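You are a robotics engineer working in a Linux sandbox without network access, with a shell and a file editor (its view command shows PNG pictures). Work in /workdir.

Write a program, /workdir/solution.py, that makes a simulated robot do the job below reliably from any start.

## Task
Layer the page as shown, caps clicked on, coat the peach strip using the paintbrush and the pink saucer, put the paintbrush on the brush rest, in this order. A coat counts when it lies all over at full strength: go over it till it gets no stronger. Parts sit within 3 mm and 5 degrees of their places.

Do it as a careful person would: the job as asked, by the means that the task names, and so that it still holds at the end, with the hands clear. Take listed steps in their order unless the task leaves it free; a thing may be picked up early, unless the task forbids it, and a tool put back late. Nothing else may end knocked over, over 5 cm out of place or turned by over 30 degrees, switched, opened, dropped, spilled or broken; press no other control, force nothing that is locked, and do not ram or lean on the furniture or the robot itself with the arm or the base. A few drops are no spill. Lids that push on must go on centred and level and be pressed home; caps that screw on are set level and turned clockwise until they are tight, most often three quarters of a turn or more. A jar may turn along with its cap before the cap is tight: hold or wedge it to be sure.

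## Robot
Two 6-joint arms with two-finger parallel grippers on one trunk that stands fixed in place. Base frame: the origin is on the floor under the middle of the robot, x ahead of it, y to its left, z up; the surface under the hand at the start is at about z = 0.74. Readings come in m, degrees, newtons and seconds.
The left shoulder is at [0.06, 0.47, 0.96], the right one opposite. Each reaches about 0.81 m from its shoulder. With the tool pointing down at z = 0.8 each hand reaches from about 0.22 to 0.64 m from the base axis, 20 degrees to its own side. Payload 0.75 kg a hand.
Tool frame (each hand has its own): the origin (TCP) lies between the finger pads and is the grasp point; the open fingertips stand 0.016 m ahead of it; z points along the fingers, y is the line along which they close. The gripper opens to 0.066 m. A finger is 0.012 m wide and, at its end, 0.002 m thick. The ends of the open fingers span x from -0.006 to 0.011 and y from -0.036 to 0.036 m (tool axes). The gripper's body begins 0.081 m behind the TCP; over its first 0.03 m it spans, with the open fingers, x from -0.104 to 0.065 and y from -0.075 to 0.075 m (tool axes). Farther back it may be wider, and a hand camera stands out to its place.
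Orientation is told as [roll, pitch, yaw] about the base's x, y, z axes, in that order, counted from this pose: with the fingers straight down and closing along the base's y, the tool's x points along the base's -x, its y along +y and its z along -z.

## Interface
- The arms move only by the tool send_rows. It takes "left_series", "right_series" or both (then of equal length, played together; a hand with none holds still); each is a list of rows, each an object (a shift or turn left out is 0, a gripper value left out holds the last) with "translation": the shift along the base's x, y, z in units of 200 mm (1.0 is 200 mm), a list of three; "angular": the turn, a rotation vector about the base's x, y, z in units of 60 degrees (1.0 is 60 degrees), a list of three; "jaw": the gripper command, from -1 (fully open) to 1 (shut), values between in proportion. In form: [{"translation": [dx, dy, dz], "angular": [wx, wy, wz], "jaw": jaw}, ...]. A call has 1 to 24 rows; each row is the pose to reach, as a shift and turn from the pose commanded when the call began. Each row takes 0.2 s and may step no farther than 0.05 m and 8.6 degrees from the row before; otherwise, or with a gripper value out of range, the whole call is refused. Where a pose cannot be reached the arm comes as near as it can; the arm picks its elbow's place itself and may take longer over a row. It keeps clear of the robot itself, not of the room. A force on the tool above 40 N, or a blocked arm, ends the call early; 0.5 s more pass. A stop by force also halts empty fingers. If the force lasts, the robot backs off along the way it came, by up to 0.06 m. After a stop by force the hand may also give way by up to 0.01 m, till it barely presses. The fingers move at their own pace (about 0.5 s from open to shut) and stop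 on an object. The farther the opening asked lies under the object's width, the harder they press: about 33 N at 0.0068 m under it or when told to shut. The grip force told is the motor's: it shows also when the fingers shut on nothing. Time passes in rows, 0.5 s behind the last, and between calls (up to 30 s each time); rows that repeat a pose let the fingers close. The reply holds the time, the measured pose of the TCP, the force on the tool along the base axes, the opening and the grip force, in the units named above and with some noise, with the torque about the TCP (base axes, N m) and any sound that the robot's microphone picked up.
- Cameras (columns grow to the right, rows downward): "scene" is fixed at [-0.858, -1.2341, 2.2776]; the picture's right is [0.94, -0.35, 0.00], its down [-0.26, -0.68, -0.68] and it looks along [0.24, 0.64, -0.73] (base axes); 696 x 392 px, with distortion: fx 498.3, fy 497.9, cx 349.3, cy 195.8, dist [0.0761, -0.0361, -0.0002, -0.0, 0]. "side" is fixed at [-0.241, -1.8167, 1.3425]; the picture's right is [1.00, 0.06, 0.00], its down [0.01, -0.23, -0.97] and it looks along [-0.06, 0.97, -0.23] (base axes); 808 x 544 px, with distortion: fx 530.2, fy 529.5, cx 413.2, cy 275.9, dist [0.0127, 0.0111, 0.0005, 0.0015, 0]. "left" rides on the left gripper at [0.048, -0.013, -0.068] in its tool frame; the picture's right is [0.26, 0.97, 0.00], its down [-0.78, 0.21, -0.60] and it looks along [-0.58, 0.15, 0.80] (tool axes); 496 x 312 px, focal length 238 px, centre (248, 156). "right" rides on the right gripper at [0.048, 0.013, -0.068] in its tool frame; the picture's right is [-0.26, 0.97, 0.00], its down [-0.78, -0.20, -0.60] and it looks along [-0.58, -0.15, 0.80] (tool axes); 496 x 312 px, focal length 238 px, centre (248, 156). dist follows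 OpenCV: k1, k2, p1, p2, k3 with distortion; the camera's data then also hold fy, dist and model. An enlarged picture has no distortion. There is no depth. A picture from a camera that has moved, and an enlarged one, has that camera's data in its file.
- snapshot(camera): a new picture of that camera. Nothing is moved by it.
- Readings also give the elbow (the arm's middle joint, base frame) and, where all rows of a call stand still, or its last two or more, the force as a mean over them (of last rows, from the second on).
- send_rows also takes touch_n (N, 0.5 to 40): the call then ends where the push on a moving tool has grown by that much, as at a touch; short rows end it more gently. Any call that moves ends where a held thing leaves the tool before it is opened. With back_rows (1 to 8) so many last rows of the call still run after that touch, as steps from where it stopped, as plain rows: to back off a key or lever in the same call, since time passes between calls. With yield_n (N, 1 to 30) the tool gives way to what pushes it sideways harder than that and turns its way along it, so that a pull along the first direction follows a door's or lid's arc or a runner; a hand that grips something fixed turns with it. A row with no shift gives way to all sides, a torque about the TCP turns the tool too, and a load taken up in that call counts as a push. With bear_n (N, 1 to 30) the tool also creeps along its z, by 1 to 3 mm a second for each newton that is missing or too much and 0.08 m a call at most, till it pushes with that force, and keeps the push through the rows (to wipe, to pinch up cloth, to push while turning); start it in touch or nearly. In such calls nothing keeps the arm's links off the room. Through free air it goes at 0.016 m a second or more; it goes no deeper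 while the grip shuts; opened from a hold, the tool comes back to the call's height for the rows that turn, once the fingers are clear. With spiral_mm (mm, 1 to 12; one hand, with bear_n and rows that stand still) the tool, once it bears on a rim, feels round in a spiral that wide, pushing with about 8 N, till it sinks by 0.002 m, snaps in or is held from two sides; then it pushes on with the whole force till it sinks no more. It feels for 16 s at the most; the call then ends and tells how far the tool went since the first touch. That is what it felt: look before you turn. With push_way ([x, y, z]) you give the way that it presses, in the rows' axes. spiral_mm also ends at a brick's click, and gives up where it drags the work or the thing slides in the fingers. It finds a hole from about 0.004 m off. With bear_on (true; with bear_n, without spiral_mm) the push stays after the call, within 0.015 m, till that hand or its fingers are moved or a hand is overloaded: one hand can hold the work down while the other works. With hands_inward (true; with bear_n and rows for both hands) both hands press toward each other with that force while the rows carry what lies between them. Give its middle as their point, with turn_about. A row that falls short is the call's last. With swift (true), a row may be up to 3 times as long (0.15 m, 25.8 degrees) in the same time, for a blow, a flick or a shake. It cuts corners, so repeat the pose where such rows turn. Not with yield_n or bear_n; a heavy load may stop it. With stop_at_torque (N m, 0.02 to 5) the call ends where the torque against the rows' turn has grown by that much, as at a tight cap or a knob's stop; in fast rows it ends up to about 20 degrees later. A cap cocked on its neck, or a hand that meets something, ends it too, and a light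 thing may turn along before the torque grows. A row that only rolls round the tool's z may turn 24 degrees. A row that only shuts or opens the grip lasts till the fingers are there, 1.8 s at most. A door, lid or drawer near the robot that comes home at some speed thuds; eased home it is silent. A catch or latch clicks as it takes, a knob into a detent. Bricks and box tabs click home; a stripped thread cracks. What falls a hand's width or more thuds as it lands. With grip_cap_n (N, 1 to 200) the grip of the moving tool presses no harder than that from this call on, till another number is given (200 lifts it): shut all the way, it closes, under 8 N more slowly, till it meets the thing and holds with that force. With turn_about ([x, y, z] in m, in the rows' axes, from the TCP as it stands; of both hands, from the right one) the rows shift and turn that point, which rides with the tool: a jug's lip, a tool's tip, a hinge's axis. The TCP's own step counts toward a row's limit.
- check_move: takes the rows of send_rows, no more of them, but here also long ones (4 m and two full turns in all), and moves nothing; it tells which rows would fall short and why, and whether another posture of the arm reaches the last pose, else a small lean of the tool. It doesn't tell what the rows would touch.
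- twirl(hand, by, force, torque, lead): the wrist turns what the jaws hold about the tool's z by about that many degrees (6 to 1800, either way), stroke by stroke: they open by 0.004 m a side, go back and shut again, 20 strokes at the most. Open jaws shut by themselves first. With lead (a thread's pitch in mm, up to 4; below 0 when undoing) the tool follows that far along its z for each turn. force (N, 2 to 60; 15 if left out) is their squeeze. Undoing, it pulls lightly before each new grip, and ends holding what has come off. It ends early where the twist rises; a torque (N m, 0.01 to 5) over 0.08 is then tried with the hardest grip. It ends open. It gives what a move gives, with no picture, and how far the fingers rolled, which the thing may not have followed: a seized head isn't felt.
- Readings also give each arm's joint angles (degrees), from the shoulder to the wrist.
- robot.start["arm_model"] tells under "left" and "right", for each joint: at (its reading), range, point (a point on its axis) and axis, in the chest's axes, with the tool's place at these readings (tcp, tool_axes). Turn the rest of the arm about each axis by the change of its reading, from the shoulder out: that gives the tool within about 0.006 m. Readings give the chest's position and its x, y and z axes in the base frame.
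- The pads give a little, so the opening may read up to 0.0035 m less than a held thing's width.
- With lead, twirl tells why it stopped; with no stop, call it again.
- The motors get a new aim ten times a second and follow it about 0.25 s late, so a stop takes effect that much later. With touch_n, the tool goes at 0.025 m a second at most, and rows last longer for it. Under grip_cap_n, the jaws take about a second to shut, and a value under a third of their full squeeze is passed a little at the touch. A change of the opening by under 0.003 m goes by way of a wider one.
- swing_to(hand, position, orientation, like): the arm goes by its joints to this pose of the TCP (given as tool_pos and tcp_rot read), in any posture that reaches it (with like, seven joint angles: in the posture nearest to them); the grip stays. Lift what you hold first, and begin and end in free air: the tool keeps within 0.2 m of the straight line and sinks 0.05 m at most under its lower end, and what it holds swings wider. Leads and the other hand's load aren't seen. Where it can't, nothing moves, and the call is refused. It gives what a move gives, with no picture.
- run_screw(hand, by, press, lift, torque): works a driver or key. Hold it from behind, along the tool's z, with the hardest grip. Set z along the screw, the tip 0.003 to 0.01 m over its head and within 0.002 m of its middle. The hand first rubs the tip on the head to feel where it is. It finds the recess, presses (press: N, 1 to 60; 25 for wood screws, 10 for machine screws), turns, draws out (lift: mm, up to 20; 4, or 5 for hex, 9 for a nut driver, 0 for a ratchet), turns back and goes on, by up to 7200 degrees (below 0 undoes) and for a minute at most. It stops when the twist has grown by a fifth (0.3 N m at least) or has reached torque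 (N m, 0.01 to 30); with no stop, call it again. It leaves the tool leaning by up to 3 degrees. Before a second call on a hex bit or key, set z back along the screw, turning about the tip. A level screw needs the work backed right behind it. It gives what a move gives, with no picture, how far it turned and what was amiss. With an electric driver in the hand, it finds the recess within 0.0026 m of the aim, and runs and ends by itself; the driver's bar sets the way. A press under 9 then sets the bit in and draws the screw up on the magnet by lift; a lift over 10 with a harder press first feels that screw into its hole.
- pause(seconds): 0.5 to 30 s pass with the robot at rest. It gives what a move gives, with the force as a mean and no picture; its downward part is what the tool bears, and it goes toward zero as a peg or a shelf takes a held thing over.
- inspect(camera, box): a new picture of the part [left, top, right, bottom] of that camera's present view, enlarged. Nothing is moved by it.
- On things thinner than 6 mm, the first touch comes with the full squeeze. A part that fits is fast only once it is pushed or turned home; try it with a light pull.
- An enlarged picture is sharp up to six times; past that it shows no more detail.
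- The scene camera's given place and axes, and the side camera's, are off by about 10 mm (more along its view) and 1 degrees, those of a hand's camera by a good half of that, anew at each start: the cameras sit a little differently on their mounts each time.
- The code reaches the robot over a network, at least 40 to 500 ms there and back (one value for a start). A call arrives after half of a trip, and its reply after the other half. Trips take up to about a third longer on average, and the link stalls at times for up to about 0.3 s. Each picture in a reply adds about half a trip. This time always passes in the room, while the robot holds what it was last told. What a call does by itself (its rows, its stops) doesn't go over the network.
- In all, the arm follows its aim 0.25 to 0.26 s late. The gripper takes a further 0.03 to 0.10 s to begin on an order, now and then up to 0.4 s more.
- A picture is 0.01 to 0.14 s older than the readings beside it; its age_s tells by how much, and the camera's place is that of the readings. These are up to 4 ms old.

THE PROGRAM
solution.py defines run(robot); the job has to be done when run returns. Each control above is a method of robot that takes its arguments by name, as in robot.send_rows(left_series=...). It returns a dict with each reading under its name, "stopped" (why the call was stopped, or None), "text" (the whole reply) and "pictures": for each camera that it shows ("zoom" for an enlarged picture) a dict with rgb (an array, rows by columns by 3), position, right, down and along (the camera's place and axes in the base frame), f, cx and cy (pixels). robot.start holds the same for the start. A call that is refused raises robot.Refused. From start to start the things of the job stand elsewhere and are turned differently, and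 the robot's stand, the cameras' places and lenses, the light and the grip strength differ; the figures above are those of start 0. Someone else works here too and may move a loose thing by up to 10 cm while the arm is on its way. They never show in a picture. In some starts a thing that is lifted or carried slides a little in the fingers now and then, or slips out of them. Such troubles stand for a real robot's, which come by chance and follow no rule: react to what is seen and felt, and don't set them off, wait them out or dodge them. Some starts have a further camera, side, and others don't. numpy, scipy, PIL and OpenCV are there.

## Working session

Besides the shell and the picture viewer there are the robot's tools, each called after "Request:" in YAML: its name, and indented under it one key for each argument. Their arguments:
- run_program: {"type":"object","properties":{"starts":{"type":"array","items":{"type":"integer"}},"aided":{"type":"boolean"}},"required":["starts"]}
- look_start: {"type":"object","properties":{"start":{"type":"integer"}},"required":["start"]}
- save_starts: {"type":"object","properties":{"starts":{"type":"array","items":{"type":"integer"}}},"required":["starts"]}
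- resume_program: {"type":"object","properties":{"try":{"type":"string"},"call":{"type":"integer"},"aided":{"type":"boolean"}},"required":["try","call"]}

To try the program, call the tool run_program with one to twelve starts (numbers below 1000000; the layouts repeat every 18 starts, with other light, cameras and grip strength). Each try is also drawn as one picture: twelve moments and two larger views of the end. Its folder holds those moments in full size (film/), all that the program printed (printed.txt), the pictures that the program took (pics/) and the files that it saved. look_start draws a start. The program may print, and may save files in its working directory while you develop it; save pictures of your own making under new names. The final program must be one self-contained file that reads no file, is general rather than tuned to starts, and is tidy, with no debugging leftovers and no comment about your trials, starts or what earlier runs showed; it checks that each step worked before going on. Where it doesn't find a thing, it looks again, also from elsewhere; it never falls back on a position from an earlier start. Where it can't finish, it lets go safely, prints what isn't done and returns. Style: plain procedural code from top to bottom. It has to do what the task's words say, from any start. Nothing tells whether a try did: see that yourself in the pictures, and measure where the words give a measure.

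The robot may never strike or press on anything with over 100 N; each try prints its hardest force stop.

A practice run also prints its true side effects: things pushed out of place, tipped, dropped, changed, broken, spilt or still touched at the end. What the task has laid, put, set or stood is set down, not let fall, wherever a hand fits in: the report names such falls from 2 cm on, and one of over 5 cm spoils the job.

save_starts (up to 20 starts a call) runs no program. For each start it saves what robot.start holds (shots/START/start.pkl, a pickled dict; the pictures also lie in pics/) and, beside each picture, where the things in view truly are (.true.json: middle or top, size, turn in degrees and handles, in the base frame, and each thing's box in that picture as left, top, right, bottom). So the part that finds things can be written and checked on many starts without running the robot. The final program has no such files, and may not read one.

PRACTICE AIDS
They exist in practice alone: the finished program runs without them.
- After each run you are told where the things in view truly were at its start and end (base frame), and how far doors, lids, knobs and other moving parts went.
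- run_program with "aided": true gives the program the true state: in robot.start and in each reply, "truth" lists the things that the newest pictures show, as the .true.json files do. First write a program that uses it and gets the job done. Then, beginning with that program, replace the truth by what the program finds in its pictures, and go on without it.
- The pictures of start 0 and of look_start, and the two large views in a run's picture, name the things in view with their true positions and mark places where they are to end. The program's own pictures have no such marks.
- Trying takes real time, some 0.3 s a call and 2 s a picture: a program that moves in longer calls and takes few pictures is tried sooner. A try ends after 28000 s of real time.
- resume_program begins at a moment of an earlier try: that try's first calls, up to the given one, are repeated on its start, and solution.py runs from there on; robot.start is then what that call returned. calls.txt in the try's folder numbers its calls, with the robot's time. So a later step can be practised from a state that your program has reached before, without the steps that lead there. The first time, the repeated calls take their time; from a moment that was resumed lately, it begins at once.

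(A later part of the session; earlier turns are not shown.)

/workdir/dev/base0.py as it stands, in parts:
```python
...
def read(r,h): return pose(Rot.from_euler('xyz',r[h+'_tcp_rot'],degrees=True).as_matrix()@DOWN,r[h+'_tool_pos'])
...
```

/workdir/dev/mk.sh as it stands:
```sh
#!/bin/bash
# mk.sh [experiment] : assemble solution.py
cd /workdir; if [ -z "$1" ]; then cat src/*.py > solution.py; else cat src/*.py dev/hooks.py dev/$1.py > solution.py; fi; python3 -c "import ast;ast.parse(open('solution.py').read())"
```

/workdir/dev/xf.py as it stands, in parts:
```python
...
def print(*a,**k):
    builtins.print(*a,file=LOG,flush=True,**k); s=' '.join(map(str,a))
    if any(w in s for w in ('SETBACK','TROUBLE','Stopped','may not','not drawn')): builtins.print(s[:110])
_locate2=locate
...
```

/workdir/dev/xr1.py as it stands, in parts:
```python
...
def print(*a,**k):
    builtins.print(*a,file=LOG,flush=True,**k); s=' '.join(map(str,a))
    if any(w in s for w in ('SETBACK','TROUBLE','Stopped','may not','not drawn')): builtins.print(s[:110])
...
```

```bash
cd /workdir && for r in 094_start121 095_start124 095_start129 095_start130; do echo == $r; grep -B9 -A12 "SETBACK a cap" runs/$r/log.txt | grep -v "sight\|CKPT" | cut -c1-140; done
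```

```text
== 094_start121
[320]   settle 1.1 mm 0
[321]   settle 0.6 mm 0
[322]   held 0.0125 [ 1.   0.6 -0.5  0.   0.  -0. ]
[325]   grip cap [ 0.6 -0.6 -0.8 -0.1 -0.2 -0. ]
[325]   loc aim_cap post [ 0.1  0.1  0.   0.  -0.   0. ] 11 0.73 False
[327]   settle 0.4 mm 2
[329]   press 12 from 8.1 to [-0.   0.3 -2.2] [0.58, -0.11, 14.25] []
  [330] let go [-84.9  -0.6  51.9] F [-0.9, 1.2, 6.3] None w 0.0125 33.2
[332] SETBACK a cap doesn't click on its post
[339]   settle 0.5 mm 3
  [341] heard: snap
[341]   press 14 from 6.1 to [0.2 0.6 0.2] [-0.42, 1.2, 20.14] ['snap']
  [341] let go [-83.   -1.6  61.2] F [-0.6, 0.2, 21.2] [-0.42, 1.2, 20.14] w 0.0 24.8
[343] STEP check_page [] t=596
[347] STEP coat_strip [] t=599
[347] TAKE right brush [  -2 -495    7] tilt 1 yaw -15 pitch 48 w 0.03 score -1.24
== 095_start124
[283]   settle 1.0 mm 0
[284]   settle 0.3 mm 0
[285]   held 0.0125 [-0.4 -1.4  0.4 -0.  -0.   0. ]
[288]   grip cap [ 1.6 -2.5 -1.6  1.2  0.4  0.1]
[288]   loc aim_cap post [ 0.3 -0.8  0.2  0.   0.  -0. ] 17 0.94 True
[293]   settle 0.3 mm 5
[295]   press 12 from 8.0 to [-0.5  0.7 -3.2] [0.5, -0.34, 13.96] []
  [296] let go [83.8  1.7 52. ] F [1.5, -2.0, 5.0] None w 0.0129 20.9
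[298] SETBACK a cap doesn't click on its post
[310]   settle 1.0 mm 6
  [312] heard: snap
[312]   press 14 from 6.8 to [-0.8  1.3  1.4] [-1.49, 1.86, 19.59] ['snap']
  [312] let go [85.3  1.2 64.5] F [-3.2, 2.5, 20.6] [-1.49, 1.86, 19.59] w 0.0 16.6
[314] STEP cap_post [array([-86,   0,  33])] t=493
[314] TAKE right cap [  99 -352   16] tilt 0 yaw 17 pitch 20 w 0.03 score 3.22
[318]   loc see_before_g cap [-1.  -0.5 -0.   0.  -0.  -0. ] 55 0.83 True
[319]   settle 1.7 mm 0
[322]   settle 0.4 mm 2
== 095_start129
[180]   settle 2.0 mm 0
[182]   settle 0.9 mm 1
[183]   held 0.0125 [ 0.1 -0.7  0.7 -0.  -0.   0. ]
[186]   grip cap [-0.2  0.7  0.7  0.8  0.4  0.1]
[186]   loc aim_cap post [ 0.5  1.  -0.  -0.   0.   0. ] 19 0.95 True
[188]   settle 0.5 mm 2
[190]   press 12 from 5.6 to [-1.2  1.  -1.3] [2.04, -1.82, 14.21] []
  [191] let go [82.3 47.4 48.8] F [-3.6, 2.1, 3.0] None w 0.0125 33.2
[193] SETBACK a cap doesn't click on its post
[200]   settle 0.5 mm 3
  [202] heard: snap
[202]   press 14 from 5.3 to [-1.8  0.3  0.3] [-0.29, 0.13, 17.67] ['snap']
  [202] let go [82.6 41.4 59.2] F [-1.5, 0.2, 19.0] [-0.29, 0.13, 17.67] w 0.0 24.7
[204] STEP cap_post [array([ 86, -40,  29])] t=357
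[204] TAKE right cap [   5 -207   16] tilt 1 yaw -27 pitch 10 w 0.03 score -1.24
[208]   loc see_before_g cap [-0.3  1.1  0.1  0.   0.  -0. ] 46 0.72 True
[209]   settle 0.9 mm 0
[210]   settle 0.9 mm 0
[211]   held 0.0125 [ 1.2  0.8  1.  -0.   0.   0. ]
--
[400]   settle 1.0 mm 0
[403]   settle 0.6 mm 2
[404]   held 0.0125 [ 0.  -0.8 -0.3  0.   0.  -0. ]
[407]   grip cap [-0.  -0.  -0.1  0.   0.   0. ]
[407]   loc aim_cap post [-0.  -1.1  0.1  0.   0.   0. ] 12 0.80 False
[412]   settle 0.5 mm 5
[414]   press 12 from 9.1 to [ 0.5 -0.9  0.1] [2.8, -1.77, 14.92] []
  [415] let go [-84.3  -3.   54.5] F [-1.4, 1.8, 3.7] None w 0.0125 33.2
[417] SETBACK a cap doesn't click on its post
[423]   settle 0.5 mm 2
  [425] heard: snap
[425]   press 14 from 6.2 to [ 0.2 -0.8  1.2] [-0.79, 1.48, 20.12] ['snap']
  [425] let go [-82.   -4.8  63.4] F [-0.5, 1.5, 21.6] [-0.79, 1.48, 20.12] w 0.0 23.0
[427] STEP check_page [] t=753
[431] STEP coat_strip [] t=757
[431] TAKE right brush [  20 -479    7] tilt 1 yaw -14 pitch 13 w 0.03 score 3.39
== 095_start130
[185] check [ -68 -231   15] -> []
[185] TAKE right cap [-133 -329   16] tilt 0 yaw -30 pitch 39 w 0.03 score 1.52
[188]   loc see_before_g cap [-0.9  0.9 -0.2 -0.   0.   0. ] 59 0.86 True
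[190]   settle 1.4 mm 1
[193]   settle 0.7 mm 2
[194]   held 0.0123 [ 0.8  0.3 -1.3  0.   0.  -0. ]
[197]   grip cap [ 1.4 -0.8 -0.1 -1.6 -1.9  0.1]
[197]   loc aim_cap post [ 0.6  0.6  0.4 -0.  -0.  -0. ] 21 1.00 True
[197] SETBACK a cap doesn't go on its post
[199]   settle 1.6 mm 1
  [200] let go [-142.3 -325.7   32.3] F [-0.6, -0.8, -0.2] None w 0.0123 33.0
[212] check [-135 -331   15] -> [(array([-136, -330,   16]), 1, -9)]
[212] TAKE right cap [-186  -19    6] tilt 0 yaw 98 pitch 45 w 0.03 score 1.36
[215]   loc see_before_g cap [-0.5 -0.5 -0.2 -0.  -0.   0. ] 59 0.86 True
[216]   settle 0.8 mm 0
[220]   settle 0.8 mm 3
[221]   held 0.0123 [-0.2  0.5 -0.6  0.   0.  -0. ]
[224]   grip cap [ 0.2  0.1 -1.  -1.1 -0.4 -0.1]
[224]   loc aim_cap post [ 0.4  0.5  0.3 -0.  -0.   0. ] 22 1.00 True
```

```bash
cd /workdir && sed -i "s/'may not','not drawn'/'may not','not drawn','without a click'/" dev/xf.py && dev/mk.sh xf && rm -rf dev/src_v12 && cp -r src dev/src_v12
```

```text
(no output)
```

Request:
run_program:
  starts: [133,136,137,138,139,140,141,142,143,144,145,146]
  aided: true

```text
start 133: the program ran to its end; ended at 860 s after 479 calls; force stops 0; side effects: none; picture: runs/096_start133/film.png
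truly, at the start (base frame, m): blue strip middle [0.44, 0.225, 0.763], turned -90.0 degrees; blue strip middle [0.44, -0.15, 0.763], turned -90.0 degrees; black strip middle [0.44, 0.305, 0.763], turned -90.0 degrees; black strip middle [0.44, 0.375, 0.763], turned -90.0 degrees; peach strip middle [0.44, 0.138, 0.763], turned -90.0 degrees; post cap middle [0.598, -0.164, 0.747], turned -90.0 degrees; post cap middle [0.282, -0.367, 0.746], turned -81.0 degrees; post cap middle [0.27, -0.086, 0.746], turned 153.0 degrees; post cap middle [0.435, -0.28, 0.755], turned 103.0 degrees; post cap middle [0.501, -0.371, 0.755], turned -179.0 degrees; paintbrush middle [0.507, -0.238, 0.768], turned -178.0 degrees; pink saucer middle [0.536, -0.257, 0.755], turned -26.0 degrees; brush rest top [0.415, -0.235, 0.765], turned 90.0 degrees; paintbrush bristles middle [0.403, -0.242, 0.774], turned to 0.1 degrees (shut -45.0, open 45.0); journal with brass posts middle [0.44, 0.0, 0.765], turned -90.0 degrees; brown work board middle [0.44, 0.0, 0.755], turned -90.0 degrees
truly, at the end (base frame, m): blue strip middle [0.44, 0.039, 0.763], turned -90.0 degrees; blue strip middle [0.439, -0.041, 0.763], turned -90.0 degrees; black strip middle [0.44, 0.039, 0.767], turned -90.0 degrees; black strip middle [0.44, -0.041, 0.767], turned -90.0 degrees; peach strip middle [0.439, 0.0, 0.771], turned -90.0 degrees; post cap middle [0.354, -0.001, 0.78], turned 7.0 degrees; post cap middle [0.526, -0.001, 0.78], turned -31.0 degrees; post cap middle [0.526, 0.039, 0.776], turned -121.0 degrees; post cap middle [0.526, -0.041, 0.776], turned 178.0 degrees; post cap middle [0.354, 0.039, 0.776], turned -102.0 degrees; post cap middle [0.354, -0.041, 0.776], turned 88.0 degrees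; paintbrush middle [0.416, -0.235, 0.77], turned 0.0 degrees; pink saucer middle [0.536, -0.257, 0.755], turned -26.0 degrees; brush rest top [0.415, -0.235, 0.765], turned 90.0 degrees; paintbrush bristles middle [0.521, -0.235, 0.771], turned to 0.1 degrees (shut -45.0, open 45.0)
truly, parts that move: paintbrush bristles turns from -45 (shut) to 45 (open) degrees: 0.1 at the start, -21.9 to 0.1 on the way, 0.1 at the end

start 136: the program ran to its end; ended at 813 s after 475 calls; force stops 0; side effects: none; picture: runs/096_start136/film.png
truly, at the start (base frame, m): blue strip middle [0.49, 0.325, 0.763], turned -90.0 degrees; blue strip middle [0.49, -0.05, 0.763], turned -90.0 degrees; black strip middle [0.49, 0.405, 0.763], turned -90.0 degrees; black strip middle [0.49, 0.475, 0.763], turned -90.0 degrees; peach strip middle [0.49, 0.238, 0.763], turned -90.0 degrees; post cap middle [0.605, -0.196, 0.755], turned 157.0 degrees; post cap middle [0.307, -0.286, 0.746], turned 145.0 degrees; post cap middle [0.426, -0.168, 0.755], turned 41.0 degrees; post cap middle [0.363, 0.017, 0.755], turned -173.0 degrees; post cap middle [0.557, 0.001, 0.755], turned -44.0 degrees; post cap middle [0.322, -0.182, 0.746], turned -65.0 degrees; paintbrush middle [0.467, -0.135, 0.77], turned 0.0 degrees; pink saucer middle [0.441, -0.41, 0.746], turned -107.0 degrees; brush rest top [0.465, -0.135, 0.765], turned 90.0 degrees; journal with brass posts middle [0.49, 0.1, 0.765], turned -90.0 degrees; brown work board middle [0.49, 0.1, 0.755], turned -90.0 degrees
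truly, at the end (base frame, m): blue strip middle [0.489, 0.14, 0.763], turned -90.0 degrees; blue strip middle [0.49, 0.06, 0.763], turned -89.0 degrees; black strip middle [0.488, 0.139, 0.767], turned -90.0 degrees; black strip middle [0.489, 0.06, 0.767], turned -89.0 degrees; peach strip middle [0.489, 0.1, 0.771], turned -90.0 degrees; post cap middle [0.403, 0.06, 0.776], turned -174.0 degrees; post cap middle [0.403, 0.14, 0.776], turned 164.0 degrees; post cap middle [0.575, 0.06, 0.776], turned 44.0 degrees; post cap middle [0.403, 0.1, 0.78], turned -159.0 degrees; post cap middle [0.575, 0.14, 0.776], turned -34.0 degrees; post cap middle [0.575, 0.1, 0.78], turned 18.0 degrees; paintbrush middle [0.464, -0.135, 0.77], turned -1.0 degrees; pink saucer middle [0.441, -0.41, 0.746], turned -107.0 degrees; brush rest top [0.464, -0.135, 0.765], turned 90.0 degrees
truly, parts that move: paintbrush bristles turns from -45 (shut) to 45 (open) degrees: 0.1 at the start, -20.9 to 0.1 on the way, 0.1 at the end

start 137: the program ran to its end; ended at 819 s after 464 calls; force stops 0; side effects: none; picture: runs/096_start137/film.png
truly, at the start (base frame, m): blue strip middle [0.49, 0.275, 0.763], turned -90.0 degrees; blue strip middle [0.49, -0.1, 0.763], turned -90.0 degrees; black strip middle [0.49, 0.355, 0.763], turned -90.0 degrees; black strip middle [0.49, 0.425, 0.763], turned -90.0 degrees; peach strip middle [0.49, 0.188, 0.763], turned -90.0 degrees; post cap middle [0.357, -0.423, 0.746], turned -149.0 degrees; post cap middle [0.412, -0.217, 0.755], turned -72.0 degrees; post cap middle [0.347, -0.052, 0.755], turned -47.0 degrees; post cap middle [0.555, -0.05, 0.755], turned -117.0 degrees; post cap middle [0.508, -0.421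, 0.746], turned 11.0 degrees; post cap middle [0.418, -0.049, 0.755], turned 71.0 degrees; paintbrush middle [0.467, -0.185, 0.77], turned 0.0 degrees; pink saucer middle [0.466, -0.317, 0.755], turned -73.0 degrees; brush rest top [0.465, -0.185, 0.765], turned 90.0 degrees; journal with brass posts middle [0.49, 0.05, 0.765], turned -90.0 degrees; brown work board middle [0.49, 0.05, 0.755], turned -90.0 degrees
truly, at the end (base frame, m): blue strip middle [0.49, 0.09, 0.763], turned -90.0 degrees; blue strip middle [0.49, 0.01, 0.763], turned -90.0 degrees; black strip middle [0.49, 0.091, 0.767], turned -90.0 degrees; black strip middle [0.49, 0.01, 0.767], turned -90.0 degrees; peach strip middle [0.489, 0.05, 0.771], turned -90.0 degrees; post cap middle [0.403, 0.05, 0.78], turned -26.0 degrees; post cap middle [0.575, 0.05, 0.78], turned -63.0 degrees; post cap middle [0.575, 0.09, 0.776], turned -37.0 degrees; post cap middle [0.403, 0.09, 0.776], turned -135.0 degrees; post cap middle [0.404, 0.01, 0.776], turned 60.0 degrees; post cap middle [0.576, 0.01, 0.776], turned 114.0 degrees; paintbrush middle [0.465, -0.183, 0.771], turned -1.0 degrees; pink saucer middle [0.466, -0.317, 0.755], turned -73.0 degrees; brush rest top [0.465, -0.185, 0.765], turned 90.0 degrees; paintbrush bristles middle [0.569, -0.185, 0.772], turned to 0.1 degrees (shut -45.0, open 45.0)
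truly, parts that move: paintbrush bristles turns from -45 (shut) to 45 (open) degrees: 0.1 at the start, -17.8 to 0.1 on the way, 0.1 at the end

start 138: the program ran to its end; ended at 808 s after 450 calls; force stops 0; side effects: none; picture: runs/096_start138/film.png
truly, at the start (base frame, m): blue strip middle [0.49, 0.225, 0.763], turned -90.0 degrees; blue strip middle [0.49, -0.15, 0.763], turned -90.0 degrees; black strip middle [0.49, 0.305, 0.763], turned -90.0 degrees; black strip middle [0.49, 0.375, 0.763], turned -90.0 degrees; peach strip middle [0.49, 0.138, 0.763], turned -90.0 degrees; post cap middle [0.454, -0.234, 0.755], turned 68.0 degrees; post cap middle [0.421, -0.501, 0.746], turned -67.0 degrees; post cap middle [0.404, -0.207, 0.755], turned -119.0 degrees; post cap middle [0.544, -0.367, 0.755], turned 110.0 degrees; post cap middle [0.63, -0.235, 0.755], turned 103.0 degrees; paintbrush middle [0.377, -0.25, 0.761], turned 50.0 degrees; pink saucer middle [0.625, -0.353, 0.755], turned 136.0 degrees; brush rest top [0.465, -0.235, 0.765], turned 90.0 degrees; paintbrush bristles middle [0.444, -0.17, 0.773], turned to 0.1 degrees (shut -45.0, open 45.0); journal with brass posts middle [0.49, 0.0, 0.765], turned -90.0 degrees; brown work board middle [0.49, 0.0, 0.755], turned -90.0 degrees
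truly, at the end (base frame, m): blue strip middle [0.49, 0.039, 0.763], turned -90.0 degrees; blue strip middle [0.49, -0.04, 0.763], turned -90.0 degrees; black strip middle [0.49, 0.039, 0.767], turned -90.0 degrees; black strip middle [0.489, -0.04, 0.767], turned -90.0 degrees; peach strip middle [0.489, -0.001, 0.771], turned -90.0 degrees; post cap middle [0.404, 0.0, 0.78], turned 106.0 degrees; post cap middle [0.576, -0.001, 0.78], turned 24.0 degrees; post cap middle [0.576, 0.039, 0.776], turned 8.0 degrees; post cap middle [0.404, 0.04, 0.776], turned -176.0 degrees; post cap middle [0.576, -0.041, 0.776], turned 135.0 degrees; post cap middle [0.404, -0.04, 0.776], turned 116.0 degrees; paintbrush middle [0.465, -0.235, 0.77], turned -1.0 degrees; pink saucer middle [0.625, -0.353, 0.755], turned 136.0 degrees; brush rest top [0.465, -0.235, 0.765], turned 90.0 degrees
truly, parts that move: paintbrush bristles turns from -45 (shut) to 45 (open) degrees: 0.1 at the start, -20.4 to 0.1 on the way, 0.1 at the end
[152] SETBACK the black strip doesn't lie in its place

start 139: the program ran to its end; ended at 879 s after 466 calls; force stops 0; side effects: none; picture: runs/096_start139/film.png
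truly, at the start (base frame, m): blue strip middle [0.54, 0.375, 0.763], turned -90.0 degrees; blue strip middle [0.54, 0.0, 0.763], turned -90.0 degrees; black strip middle [0.54, 0.455, 0.763], turned -90.0 degrees; black strip middle [0.54, 0.525, 0.763], turned -90.0 degrees; peach strip middle [0.54, 0.288, 0.763], turned -90.0 degrees; post cap middle [0.364, 0.009, 0.746], turned 94.0 degrees; post cap middle [0.362, 0.115, 0.746], turned -33.0 degrees; post cap middle [0.431, -0.106, 0.755], turned 98.0 degrees; paintbrush middle [0.482, -0.06, 0.768], turned -38.0 degrees; pink saucer middle [0.573, -0.202, 0.755], turned -112.0 degrees; brush rest top [0.515, -0.085, 0.765], turned 90.0 degrees; journal with brass posts middle [0.54, 0.15, 0.765], turned -90.0 degrees; brown work board middle [0.54, 0.15, 0.755], turned -90.0 degrees; paintbrush bristles middle [0.564, -0.125, 0.764], turned to -0.3 degrees (shut -45.0, open 45.0)
truly, at the end (base frame, m): blue strip middle [0.539, 0.191, 0.763], turned -90.0 degrees; blue strip middle [0.539, 0.11, 0.763], turned -90.0 degrees; black strip middle [0.54, 0.19, 0.767], turned -90.0 degrees; black strip middle [0.539, 0.111, 0.767], turned -90.0 degrees; peach strip middle [0.539, 0.151, 0.771], turned -90.0 degrees; post cap middle [0.453, 0.11, 0.776], turned -108.0 degrees; post cap middle [0.625, 0.19, 0.776], turned 97.0 degrees; post cap middle [0.625, 0.15, 0.78], turned -127.0 degrees; post cap middle [0.625, 0.11, 0.776], turned 30.0 degrees; post cap middle [0.453, 0.19, 0.776], turned 75.0 degrees; post cap middle [0.453, 0.15, 0.78], turned -164.0 degrees; paintbrush middle [0.516, -0.087, 0.771], turned -1.0 degrees; pink saucer middle [0.573, -0.202, 0.755], turned -112.0 degrees; brush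 rest top [0.515, -0.085, 0.765], turned 90.0 degrees; journal with brass posts middle [0.539, 0.15, 0.765], turned -90.0 degrees
truly, parts that move: paintbrush bristles turns from -45 (shut) to 45 (open) degrees: -0.3 at the start, -16.5 to 0.1 on the way, 0.1 at the end

start 140: the program ran to its end; ended at 840 s after 453 calls; force stops 0; side effects: none; picture: runs/096_start140/film.png
truly, at the start (base frame, m): blue strip middle [0.44, 0.375, 0.763], turned -90.0 degrees; blue strip middle [0.44, 0.0, 0.763], turned -90.0 degrees; black strip middle [0.44, 0.455, 0.763], turned -90.0 degrees; black strip middle [0.44, 0.525, 0.763], turned -90.0 degrees; peach strip middle [0.44, 0.288, 0.763], turned -90.0 degrees; post cap middle [0.256, -0.195, 0.746], turned -147.0 degrees; post cap middle [0.39, -0.261, 0.755], turned -16.0 degrees; post cap middle [0.309, -0.262, 0.755], turned -159.0 degrees; post cap middle [0.314, -0.056, 0.755], turned 66.0 degrees; post cap middle [0.299, -0.203, 0.755], turned -5.0 degrees; post cap middle [0.584, 0.015, 0.755], turned 67.0 degrees; paintbrush middle [0.417, -0.085, 0.77], turned 0.0 degrees; pink saucer middle [0.508, -0.239, 0.755], turned -80.0 degrees; brush rest top [0.415, -0.085, 0.765], turned 90.0 degrees; journal with brass posts middle [0.44, 0.15, 0.765], turned -90.0 degrees; brown work board middle [0.44, 0.15, 0.755], turned -90.0 degrees
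truly, at the end (base frame, m): blue strip middle [0.439, 0.189, 0.763], turned -90.0 degrees; blue strip middle [0.439, 0.11, 0.763], turned -90.0 degrees; black strip middle [0.439, 0.19, 0.767], turned -90.0 degrees; black strip middle [0.44, 0.11, 0.767], turned -90.0 degrees; peach strip middle [0.439, 0.15, 0.771], turned -90.0 degrees; post cap middle [0.353, 0.19, 0.776], turned 118.0 degrees; post cap middle [0.353, 0.15, 0.78], turned 27.0 degrees; post cap middle [0.525, 0.15, 0.78], turned -105.0 degrees; post cap middle [0.525, 0.19, 0.776], turned 70.0 degrees; post cap middle [0.353, 0.11, 0.776], turned 71.0 degrees; post cap middle [0.525, 0.11, 0.776], turned 28.0 degrees; paintbrush middle [0.415, -0.083, 0.77], turned 1.0 degrees; pink saucer middle [0.508, -0.239, 0.755], turned -80.0 degrees; brush rest top [0.415, -0.085, 0.765], turned 90.0 degrees; journal with brass posts middle [0.439, 0.15, 0.765], turned -90.0 degrees; brown work board middle [0.44, 0.15, 0.755], turned -90.0 degrees
truly, parts that move: paintbrush bristles turns from -45 (shut) to 45 (open) degrees: 0.1 at the start, -14.9 to 0.1 on the way, 0.1 at the end

start 141: the program ran to its end; ended at 719 s after 419 calls; force stops 0; side effects: none; picture: runs/096_start141/film.png
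truly, at the start (base frame, m): blue strip middle [0.44, 0.175, 0.763], turned -90.0 degrees; blue strip middle [0.44, -0.2, 0.763], turned -90.0 degrees; black strip middle [0.44, 0.255, 0.763], turned -90.0 degrees; black strip middle [0.44, 0.325, 0.763], turned -90.0 degrees; peach strip middle [0.44, 0.088, 0.763], turned -90.0 degrees; post cap middle [0.259, -0.385, 0.746], turned 51.0 degrees; post cap middle [0.581, -0.184, 0.755], turned 72.0 degrees; post cap middle [0.312, -0.227, 0.755], turned 151.0 degrees; post cap middle [0.334, -0.529, 0.746], turned -168.0 degrees; post cap middle [0.297, -0.28, 0.755], turned -79.0 degrees; post cap middle [0.584, -0.153, 0.755], turned -28.0 degrees; paintbrush middle [0.478, -0.254, 0.767], turned -88.0 degrees; pink saucer middle [0.534, -0.426, 0.755], turned 77.0 degrees; brush rest top [0.415, -0.285, 0.765], turned 90.0 degrees; journal with brass posts middle [0.44, -0.05, 0.765], turned -90.0 degrees; brown work board middle [0.44, -0.05, 0.755], turned -90.0 degrees
truly, at the end (base frame, m): blue strip middle [0.439, -0.01, 0.763], turned -90.0 degrees; blue strip middle [0.439, -0.091, 0.763], turned -90.0 degrees; black strip middle [0.44, -0.011, 0.767], turned -90.0 degrees; black strip middle [0.439, -0.091, 0.767], turned -90.0 degrees; peach strip middle [0.44, -0.051, 0.771], turned -90.0 degrees; post cap middle [0.354, -0.05, 0.78], turned 82.0 degrees; post cap middle [0.526, -0.01, 0.776], turned 87.0 degrees; post cap middle [0.526, -0.09, 0.776], turned -153.0 degrees; post cap middle [0.354, -0.09, 0.776], turned -104.0 degrees; post cap middle [0.354, -0.01, 0.776], turned -60.0 degrees; post cap middle [0.526, -0.05, 0.78], turned -3.0 degrees; paintbrush middle [0.415, -0.285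, 0.77], turned 0.0 degrees; pink saucer middle [0.534, -0.426, 0.755], turned 77.0 degrees; brush rest top [0.415, -0.285, 0.765], turned 90.0 degrees; paintbrush bristles middle [0.52, -0.286, 0.771], turned to 0.1 degrees (shut -45.0, open 45.0)
truly, parts that move: paintbrush bristles turns from -45 (shut) to 45 (open) degrees: -1.4 at the start, -24.1 to 0.1 on the way, 0.1 at the end

start 142: the program ran to its end; ended at 918 s after 474 calls; force stops 0; side effects: none; picture: runs/096_start142/film.png
truly, at the start (base frame, m): blue strip middle [0.49, 0.275, 0.763], turned -90.0 degrees; blue strip middle [0.49, -0.1, 0.763], turned -90.0 degrees; black strip middle [0.49, 0.355, 0.763], turned -90.0 degrees; black strip middle [0.49, 0.425, 0.763], turned -90.0 degrees; peach strip middle [0.49, 0.188, 0.763], turned -90.0 degrees; post cap middle [0.343, -0.365, 0.755], turned 126.0 degrees; post cap middle [0.588, -0.302, 0.755], turned 6.0 degrees; post cap middle [0.345, -0.324, 0.755], turned 20.0 degrees; post cap middle [0.556, -0.308, 0.755], turned 166.0 degrees; post cap middle [0.49, -0.278, 0.755], turned 164.0 degrees; paintbrush middle [0.574, -0.191, 0.761], turned 125.0 degrees; pink saucer middle [0.5, -0.391, 0.752], turned 86.0 degrees; brush rest top [0.465, -0.185, 0.765], turned 90.0 degrees; journal with brass posts middle [0.49, 0.05, 0.765], turned -90.0 degrees; brown work board middle [0.49, 0.05, 0.755], turned -90.0 degrees; paintbrush bristles middle [0.514, -0.106, 0.772], turned to 0.1 degrees (shut -45.0, open 45.0)
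truly, at the end (base frame, m): blue strip middle [0.489, 0.089, 0.763], turned -90.0 degrees; blue strip middle [0.489, 0.01, 0.763], turned -90.0 degrees; black strip middle [0.489, 0.09, 0.767], turned -90.0 degrees; black strip middle [0.489, 0.01, 0.767], turned -90.0 degrees; peach strip middle [0.49, 0.049, 0.771], turned -90.0 degrees; post cap middle [0.575, 0.05, 0.78], turned -179.0 degrees; post cap middle [0.575, 0.01, 0.776], turned -105.0 degrees; post cap middle [0.403, 0.05, 0.78], turned 44.0 degrees; post cap middle [0.575, 0.09, 0.776], turned 56.0 degrees; post cap middle [0.403, 0.01, 0.776], turned -156.0 degrees; post cap middle [0.403, 0.09, 0.776], turned -168.0 degrees; paintbrush middle [0.465, -0.184, 0.771], turned -1.0 degrees; pink saucer middle [0.501, -0.391, 0.752], turned 86.0 degrees; brush rest top [0.465, -0.185, 0.765], turned 90.0 degrees; paintbrush bristles middle [0.57, -0.185, 0.772], turned to 0.1 degrees (shut -45.0, open 45.0)
truly, parts that move: paintbrush bristles turns from -45 (shut) to 45 (open) degrees: 0.1 at the start, -17.9 to 0.1 on the way, 0.1 at the end
[266] SETBACK the cap has moved
[359] SETBACK something has slipped from the fingers

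start 143: the program ran to its end; ended at 845 s after 449 calls; force stops 0; side effects: none; picture: runs/096_start143/film.png
truly, at the start (base frame, m): blue strip middle [0.44, 0.175, 0.763], turned -90.0 degrees; blue strip middle [0.44, -0.2, 0.763], turned -90.0 degrees; black strip middle [0.44, 0.255, 0.763], turned -90.0 degrees; black strip middle [0.44, 0.325, 0.763], turned -90.0 degrees; peach strip middle [0.44, 0.088, 0.763], turned -90.0 degrees; post cap middle [0.27, -0.159, 0.746], turned -47.0 degrees; post cap middle [0.323, -0.524, 0.746], turned 4.0 degrees; post cap middle [0.293, -0.374, 0.755], turned 114.0 degrees; post cap middle [0.555, -0.486, 0.746], turned 33.0 degrees; post cap middle [0.363, -0.53, 0.746], turned -10.0 degrees; paintbrush middle [0.314, -0.316, 0.756], turned 102.0 degrees; pink saucer middle [0.508, -0.412, 0.755], turned 165.0 degrees; brush rest top [0.415, -0.285, 0.765], turned 90.0 degrees; journal with brass posts middle [0.44, -0.05, 0.765], turned -90.0 degrees; paintbrush bristles middle [0.293, -0.214, 0.754], turned to 0.1 degrees (shut -45.0, open 45.0); brown work board middle [0.44, -0.05, 0.755], turned -90.0 degrees
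truly, at the end (base frame, m): blue strip middle [0.441, -0.011, 0.763], turned -90.0 degrees; blue strip middle [0.439, -0.091, 0.763], turned -90.0 degrees; black strip middle [0.44, -0.011, 0.767], turned -90.0 degrees; black strip middle [0.44, -0.09, 0.767], turned -90.0 degrees; peach strip middle [0.44, -0.05, 0.771], turned -90.0 degrees; post cap middle [0.526, -0.051, 0.78], turned 146.0 degrees; post cap middle [0.354, -0.051, 0.78], turned 12.0 degrees; post cap middle [0.354, -0.091, 0.776], turned 173.0 degrees; post cap middle [0.354, -0.011, 0.776], turned 150.0 degrees; post cap middle [0.526, -0.091, 0.776], turned 175.0 degrees; post cap middle [0.526, -0.011, 0.776], turned 108.0 degrees; paintbrush middle [0.414, -0.287, 0.77], turned 0.0 degrees; pink saucer middle [0.508, -0.412, 0.755], turned 165.0 degrees; brush rest top [0.415, -0.285, 0.765], turned 90.0 degrees; paintbrush bristles middle [0.519, -0.288, 0.771], turned to 0.1 degrees (shut -45.0, open 45.0)
truly, parts that move: paintbrush bristles turns from -45 (shut) to 45 (open) degrees: 0.1 at the start, -23.7 to 0.1 on the way, 0.1 at the end
[224] SETBACK a cap doesn't click on its post

start 144: the program ran to its end; ended at 838 s after 471 calls; force stops 0; side effects: none; picture: runs/096_start144/film.png
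truly, at the start (base frame, m): blue strip middle [0.44, 0.275, 0.763], turned -90.0 degrees; blue strip middle [0.44, -0.1, 0.763], turned -90.0 degrees; black strip middle [0.44, 0.355, 0.763], turned -90.0 degrees; black strip middle [0.44, 0.425, 0.763], turned -90.0 degrees; peach strip middle [0.44, 0.188, 0.763], turned -90.0 degrees; post cap middle [0.461, -0.264, 0.755], turned 53.0 degrees; post cap middle [0.576, -0.062, 0.755], turned -141.0 degrees; post cap middle [0.283, 0.088, 0.747], turned 87.0 degrees; post cap middle [0.49, -0.226, 0.755], turned -106.0 degrees; post cap middle [0.407, -0.405, 0.746], turned 103.0 degrees; paintbrush middle [0.514, -0.192, 0.769], turned 171.0 degrees; pink saucer middle [0.496, -0.38, 0.753], turned 12.0 degrees; brush rest top [0.415, -0.185, 0.765], turned 90.0 degrees; paintbrush bristles middle [0.41, -0.177, 0.773], turned to 0.1 degrees (shut -45.0, open 45.0); journal with brass posts middle [0.44, 0.05, 0.765], turned -90.0 degrees; brown work board middle [0.44, 0.05, 0.755], turned -90.0 degrees
truly, at the end (base frame, m): blue strip middle [0.439, 0.089, 0.763], turned -90.0 degrees; blue strip middle [0.439, 0.01, 0.763], turned -90.0 degrees; black strip middle [0.439, 0.089, 0.767], turned -90.0 degrees; black strip middle [0.44, 0.01, 0.767], turned -90.0 degrees; peach strip middle [0.439, 0.05, 0.771], turned -90.0 degrees; post cap middle [0.354, 0.01, 0.776], turned 84.0 degrees; post cap middle [0.526, 0.09, 0.776], turned -49.0 degrees; post cap middle [0.526, 0.01, 0.776], turned -26.0 degrees; post cap middle [0.354, 0.05, 0.78], turned 28.0 degrees; post cap middle [0.354, 0.09, 0.776], turned -13.0 degrees; post cap middle [0.526, 0.05, 0.78], turned 174.0 degrees; paintbrush middle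 [0.414, -0.186, 0.77], turned 0.0 degrees; pink saucer middle [0.497, -0.381, 0.753], turned 11.0 degrees; brush rest top [0.415, -0.185, 0.765], turned 90.0 degrees; paintbrush bristles middle [0.519, -0.186, 0.771], turned to 0.1 degrees (shut -45.0, open 45.0)
truly, parts that move: paintbrush bristles turns from -45 (shut) to 45 (open) degrees: 0.1 at the start, -21.1 to 0.1 on the way, 0.1 at the end
[203] SETBACK a cap doesn't click on its post

start 145: the program ran to its end; ended at 1045 s after 527 calls; force stops 0; side effects: none; picture: runs/096_start145/film.png
truly, at the start (base frame, m): blue strip middle [0.49, 0.225, 0.763], turned -90.0 degrees; blue strip middle [0.49, -0.15, 0.763], turned -90.0 degrees; black strip middle [0.49, 0.305, 0.763], turned -90.0 degrees; black strip middle [0.49, 0.375, 0.763], turned -90.0 degrees; peach strip middle [0.49, 0.138, 0.763], turned -90.0 degrees; post cap middle [0.586, -0.211, 0.755], turned -135.0 degrees; post cap middle [0.389, -0.484, 0.746], turned 69.0 degrees; post cap middle [0.322, -0.239, 0.746], turned -135.0 degrees; post cap middle [0.589, -0.256, 0.755], turned -31.0 degrees; post cap middle [0.333, -0.177, 0.747], turned -97.0 degrees; paintbrush middle [0.467, -0.235, 0.77], turned 0.0 degrees; pink saucer middle [0.575, -0.388, 0.755], turned -132.0 degrees; brush rest top [0.465, -0.235, 0.765], turned 90.0 degrees; journal with brass posts middle [0.49, 0.0, 0.765], turned -90.0 degrees; brown work board middle [0.49, 0.0, 0.755], turned -90.0 degrees; paintbrush bristles middle [0.572, -0.235, 0.771], turned to 0.1 degrees (shut -45.0, open 45.0)
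truly, at the end (base frame, m): blue strip middle [0.49, 0.04, 0.763], turned -90.0 degrees; blue strip middle [0.49, -0.04, 0.763], turned -90.0 degrees; black strip middle [0.491, -0.04, 0.767], turned -90.0 degrees; black strip middle [0.49, 0.04, 0.767], turned -90.0 degrees; peach strip middle [0.489, 0.0, 0.771], turned -90.0 degrees; post cap middle [0.404, -0.04, 0.776], turned -140.0 degrees; post cap middle [0.576, -0.04, 0.776], turned -173.0 degrees; post cap middle [0.576, 0.04, 0.776], turned 109.0 degrees; post cap middle [0.576, 0.0, 0.78], turned -89.0 degrees; post cap middle [0.404, 0.04, 0.776], turned 108.0 degrees; post cap middle [0.404, 0.0, 0.78], turned -160.0 degrees; paintbrush middle [0.465, -0.236, 0.771], turned 0.0 degrees; pink saucer middle [0.575, -0.388, 0.755], turned -132.0 degrees; brush rest top [0.465, -0.235, 0.765], turned 90.0 degrees; paintbrush bristles middle [0.57, -0.236, 0.772], turned to 0.1 degrees (shut -45.0, open 45.0)
truly, parts that move: paintbrush bristles turns from -45 (shut) to 45 (open) degrees: 0.1 at the start, -18.3 to 0.1 on the way, 0.1 at the end
[98] SETBACK something has slipped from the fingers
[134] SETBACK something has slipped from the fingers

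start 146: the program ran to its end; ended at 890 s after 438 calls; force stops 0; side effects: none; picture: runs/096_start146/film.png
truly, at the start (base frame, m): blue strip middle [0.49, 0.225, 0.763], turned -90.0 degrees; blue strip middle [0.49, -0.15, 0.763], turned -90.0 degrees; black strip middle [0.49, 0.305, 0.763], turned -90.0 degrees; black strip middle [0.49, 0.375, 0.763], turned -90.0 degrees; peach strip middle [0.49, 0.138, 0.763], turned -90.0 degrees; post cap middle [0.347, 0.003, 0.755], turned 123.0 degrees; post cap middle [0.363, -0.404, 0.755], turned -13.0 degrees; post cap middle [0.506, -0.407, 0.755], turned -1.0 degrees; post cap middle [0.639, -0.155, 0.755], turned -166.0 degrees; post cap middle [0.322, -0.111, 0.746], turned 43.0 degrees; post cap middle [0.442, -0.213, 0.755], turned -42.0 degrees; paintbrush middle [0.401, -0.204, 0.764], turned -145.0 degrees; pink saucer middle [0.616, -0.378, 0.755], turned 93.0 degrees; brush rest top [0.465, -0.235, 0.765], turned 90.0 degrees; paintbrush bristles middle [0.316, -0.264, 0.749], turned to 0.1 degrees (shut -45.0, open 45.0); journal with brass posts middle [0.49, 0.0, 0.765], turned -90.0 degrees
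truly, at the end (base frame, m): blue strip middle [0.491, 0.039, 0.763], turned -90.0 degrees; blue strip middle [0.489, -0.041, 0.763], turned -90.0 degrees; black strip middle [0.491, 0.039, 0.767], turned -90.0 degrees; black strip middle [0.489, -0.04, 0.767], turned -90.0 degrees; peach strip middle [0.49, -0.001, 0.771], turned -90.0 degrees; post cap middle [0.576, 0.039, 0.776], turned 154.0 degrees; post cap middle [0.576, -0.001, 0.78], turned 63.0 degrees; post cap middle [0.404, -0.041, 0.776], turned 40.0 degrees; post cap middle [0.576, -0.041, 0.776], turned -141.0 degrees; post cap middle [0.404, -0.001, 0.78], turned 84.0 degrees; post cap middle [0.404, 0.039, 0.776], turned 40.0 degrees; paintbrush middle [0.465, -0.233, 0.77], turned -1.0 degrees; pink saucer middle [0.616, -0.378, 0.755], turned 93.0 degrees; brush rest top [0.465, -0.235, 0.765], turned 90.0 degrees; paintbrush bristles middle [0.57, -0.234, 0.771], turned to 0.1 degrees (shut -45.0, open 45.0)
truly, parts that move: paintbrush bristles turns from -45 (shut) to 45 (open) degrees: 0.1 at the start, -13.6 to 0.1 on the way, 0.1 at the end
```

```bash
cd /workdir/dev && cat > ps.py <<'E'
import sys,glob,re
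for d in sorted(glob.glob('/workdir/runs/'+sys.argv[1]+'*')):
    L=open(d+'/log.txt').read(); S=[[int(x) for x in re.findall(r'\d+',l.split('shades')[1])] for l in L.split('\n') if 'shades' in l]
    if not S: print(d[-8:],'none'); continue
    r=[a/b for a,b in zip(S[-1],S[0])]; rest=L.split('STEP rest_brush')[-1].count('TAKE'); co=L.split('STEP coat_strip')[-1].split('STEP rest')[0].count('TAKE')
    print(d[-8:],'rounds',len(S)-1,'bare %d-%d'%(min(S[0]),max(S[0])),'end %.2f-%.2f'%(min(r),max(r)),'takes',co,rest,'pale',[sum(a/b>.75 for a,b in zip(s,S[0])) for s in S[1:]])
E
python3 ps.py 096; grep -B8 -A22 "slipped" ../runs/096_start142/log.txt | grep -v "sight\|CKPT" | cut -c1-140;  grep -B8 -A12 "SETBACK" ../runs/096_start138/log.txt | grep -v "CKPT" | cut -c1-140
```

```text
start133 rounds 3 bare 99-111 end 0.52-0.61 takes 2 0 pale [6, 0, 0]
start136 rounds 3 bare 99-111 end 0.54-0.62 takes 1 0 pale [5, 0, 0]
start137 rounds 4 bare 99-109 end 0.53-0.62 takes 2 2 pale [7, 1, 0, 0]
start138 rounds 3 bare 99-109 end 0.54-0.61 takes 2 0 pale [5, 0, 0]
start139 rounds 3 bare 98-108 end 0.53-0.63 takes 1 0 pale [8, 0, 0]
start140 rounds 5 bare 100-108 end 0.52-0.60 takes 2 0 pale [14, 7, 2, 0, 0]
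start141 rounds 3 bare 100-110 end 0.56-0.64 takes 2 0 pale [8, 0, 0]
start142 rounds 3 bare 99-110 end 0.54-0.61 takes 3 0 pale [7, 0, 0]
start143 rounds 3 bare 100-111 end 0.55-0.61 takes 2 0 pale [8, 0, 0]
start144 rounds 3 bare 99-110 end 0.52-0.61 takes 2 0 pale [6, 0, 0]
start145 rounds 4 bare 100-109 end 0.54-0.61 takes 1 2 pale [14, 7, 0, 0]
start146 rounds 4 bare 99-111 end 0.54-0.61 takes 2 0 pale [8, 3, 0, 0]
[351] STEP coat_strip [] t=614
[351] TAKE right brush [  39 -541    7] tilt 1 yaw 0 pitch 13 w 0.03 score 3.73
[354]   loc see_before_g brush [ 0.1  0.7  0.1 -0.2  0.1 -0.1] 99 0.80 True
[355]   settle 1.3 mm 0
[356]   settle 0.9 mm 0
[357]   held 0.0115 [-1.5  0.7  0.5  0.2  0.1  0. ]
  [358] STOPPED stopped in row 9 (right hand): the held thing left the tool; the commanded pose is now the measured one
[359] SETBACK something has slipped from the fingers
[366] FIND brush True [  36 -548    7] 7 1
[366] TAKE right brush [  36 -548    7] tilt 1 yaw 6 pitch 13 w 0.03 score 3.74
[368]   loc see_before_g brush [-0.   0.8  0.2 -0.3 -0.1  0.5] 94 0.75 True
[369]   settle 0.6 mm 0
[371]   settle 0.9 mm 1
[372]   held 0.0118 [-0.5  0.9 -0.6  0.1 -0.1 -0.5]
[376] SHOWN loaded False grip [ 3 -7 12] pitch 14.3 roll 30 w 0.0118
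[377] T shown pivot [  10 -116   72] bend 0.1 slope 25 pitch 14.7 roll 20 err [0.1 0.9 0.3]
[378]   settle 1.6 mm 0
  [379] let go [  -3.7 -157.1   39.2] F [0.6, 1.2, 0.1] None w 0.0118 33.4
[384]   loc see_brush brush [ 0.7  0.5  0.3  2.6 -1.   0.2] 114 0.89 True
[384]   loc see_brush brush [ 0.5  1.2 -0.2 -6.8 -0.5  0.9] 89 0.71 True
[384]   loc see_brush brush [ 0.3  0.9 -0.2 11.  -0.1 -0.2] 93 0.72 True
[384] TAKE right brush [  -6 -150   26] tilt 0 yaw 0 pitch 50 w 0.03 score 4.39
[386]   loc see_before_g brush [ 1.3 -0.6  0.2 -0.1  0.  -0.1] 73 0.80 True
[387]   settle 1.8 mm 0
[390]   settle 0.9 mm 2
[391]   held 0.0085 [-0.  -0.5  1.6  0.1  0.  -0. ]
[135]   loc see_before_g black [ 1.1 -0.1 -0.2 -0.1 -0.3 -0.1] 74 0.86 True
[137]   settle 1.0 mm 1
[139]   settle 0.9 mm 1
[140]   held 0.0354 [-1.2  0.1  1.6  0.2 -0.3  0. ]
[142]   grip black [-0.4  1.2 -0.8  0.5  1.1  0.7]
[148]   settle 1.4 mm 6
  [149] let go [-77.7 -40.3  44.4] F [-0.9, 3.9, 1.3] None w 0.0354 7.8
[152]   loc move_strip black [ 3.8 -1.2  2.8 -0.1 -2.5 -1. ] 62 0.72 True
[152] SETBACK the black strip doesn't lie in its place
  [156] sight right True [ 0.6 -2.1 -0.3 -0.2 -0.2 -0.1] left [ 0.6 -1.6 -0.1 -0.2 -0.2 -0.1]
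  [161] sight right True [ 1.7 -0.7 -0.3 -0.1 -0.2  0. ] left [ 1.4 -0.4 -0.2 -0.1 -0.2 -0. ]
[161] FIND black True [  0 -40  24] 0 3
[161] STEP lay_layer [2] t=255
[161] TAKE left peach [  0 138  21] tilt 0 yaw 0 pitch 10 w 0.066 score 6.98
[164]   loc see_before_g peach [-0.4 -0.4 -0.3 -0.1 -0.2 -0.1] 140 1.00 True
[165]   settle 0.7 mm 0
[166]   settle 0.6 mm 0
[167]   held 0.0575 [-0.  -0.2 -0.5  0.2 -0.2  0.1]
[169]   grip peach [-0.4  0.4  0.3  0.2 -0.1  0.2]
[171]   settle 0.8 mm 2
```

```bash
cd /workdir; cat dev/mk.sh; dev/mk.sh; wc solution.py; python -c "import ast,sys; ast.parse(open('solution.py').read())"; grep -n "print\|open(" solution.py
```

```text
#!/bin/bash
# mk.sh [experiment] : assemble solution.py
cd /workdir; if [ -z "$1" ]; then cat src/*.py > solution.py; else cat src/*.py dev/hooks.py dev/$1.py > solution.py; fi; python3 -c "import ast;ast.parse(open('solution.py').read())"
 1983 12277 93664 solution.py
1560:    print("A cap is on its post and has been pressed, but without a click.")
1907:    print("The coat may not be at full strength everywhere.")
1979:        print("Stopped: %s. Not done: %s." % (trouble, "; ".join(step[0] for step in steps)))
1983:        print("The arms are not drawn back: %s." % trouble)
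```

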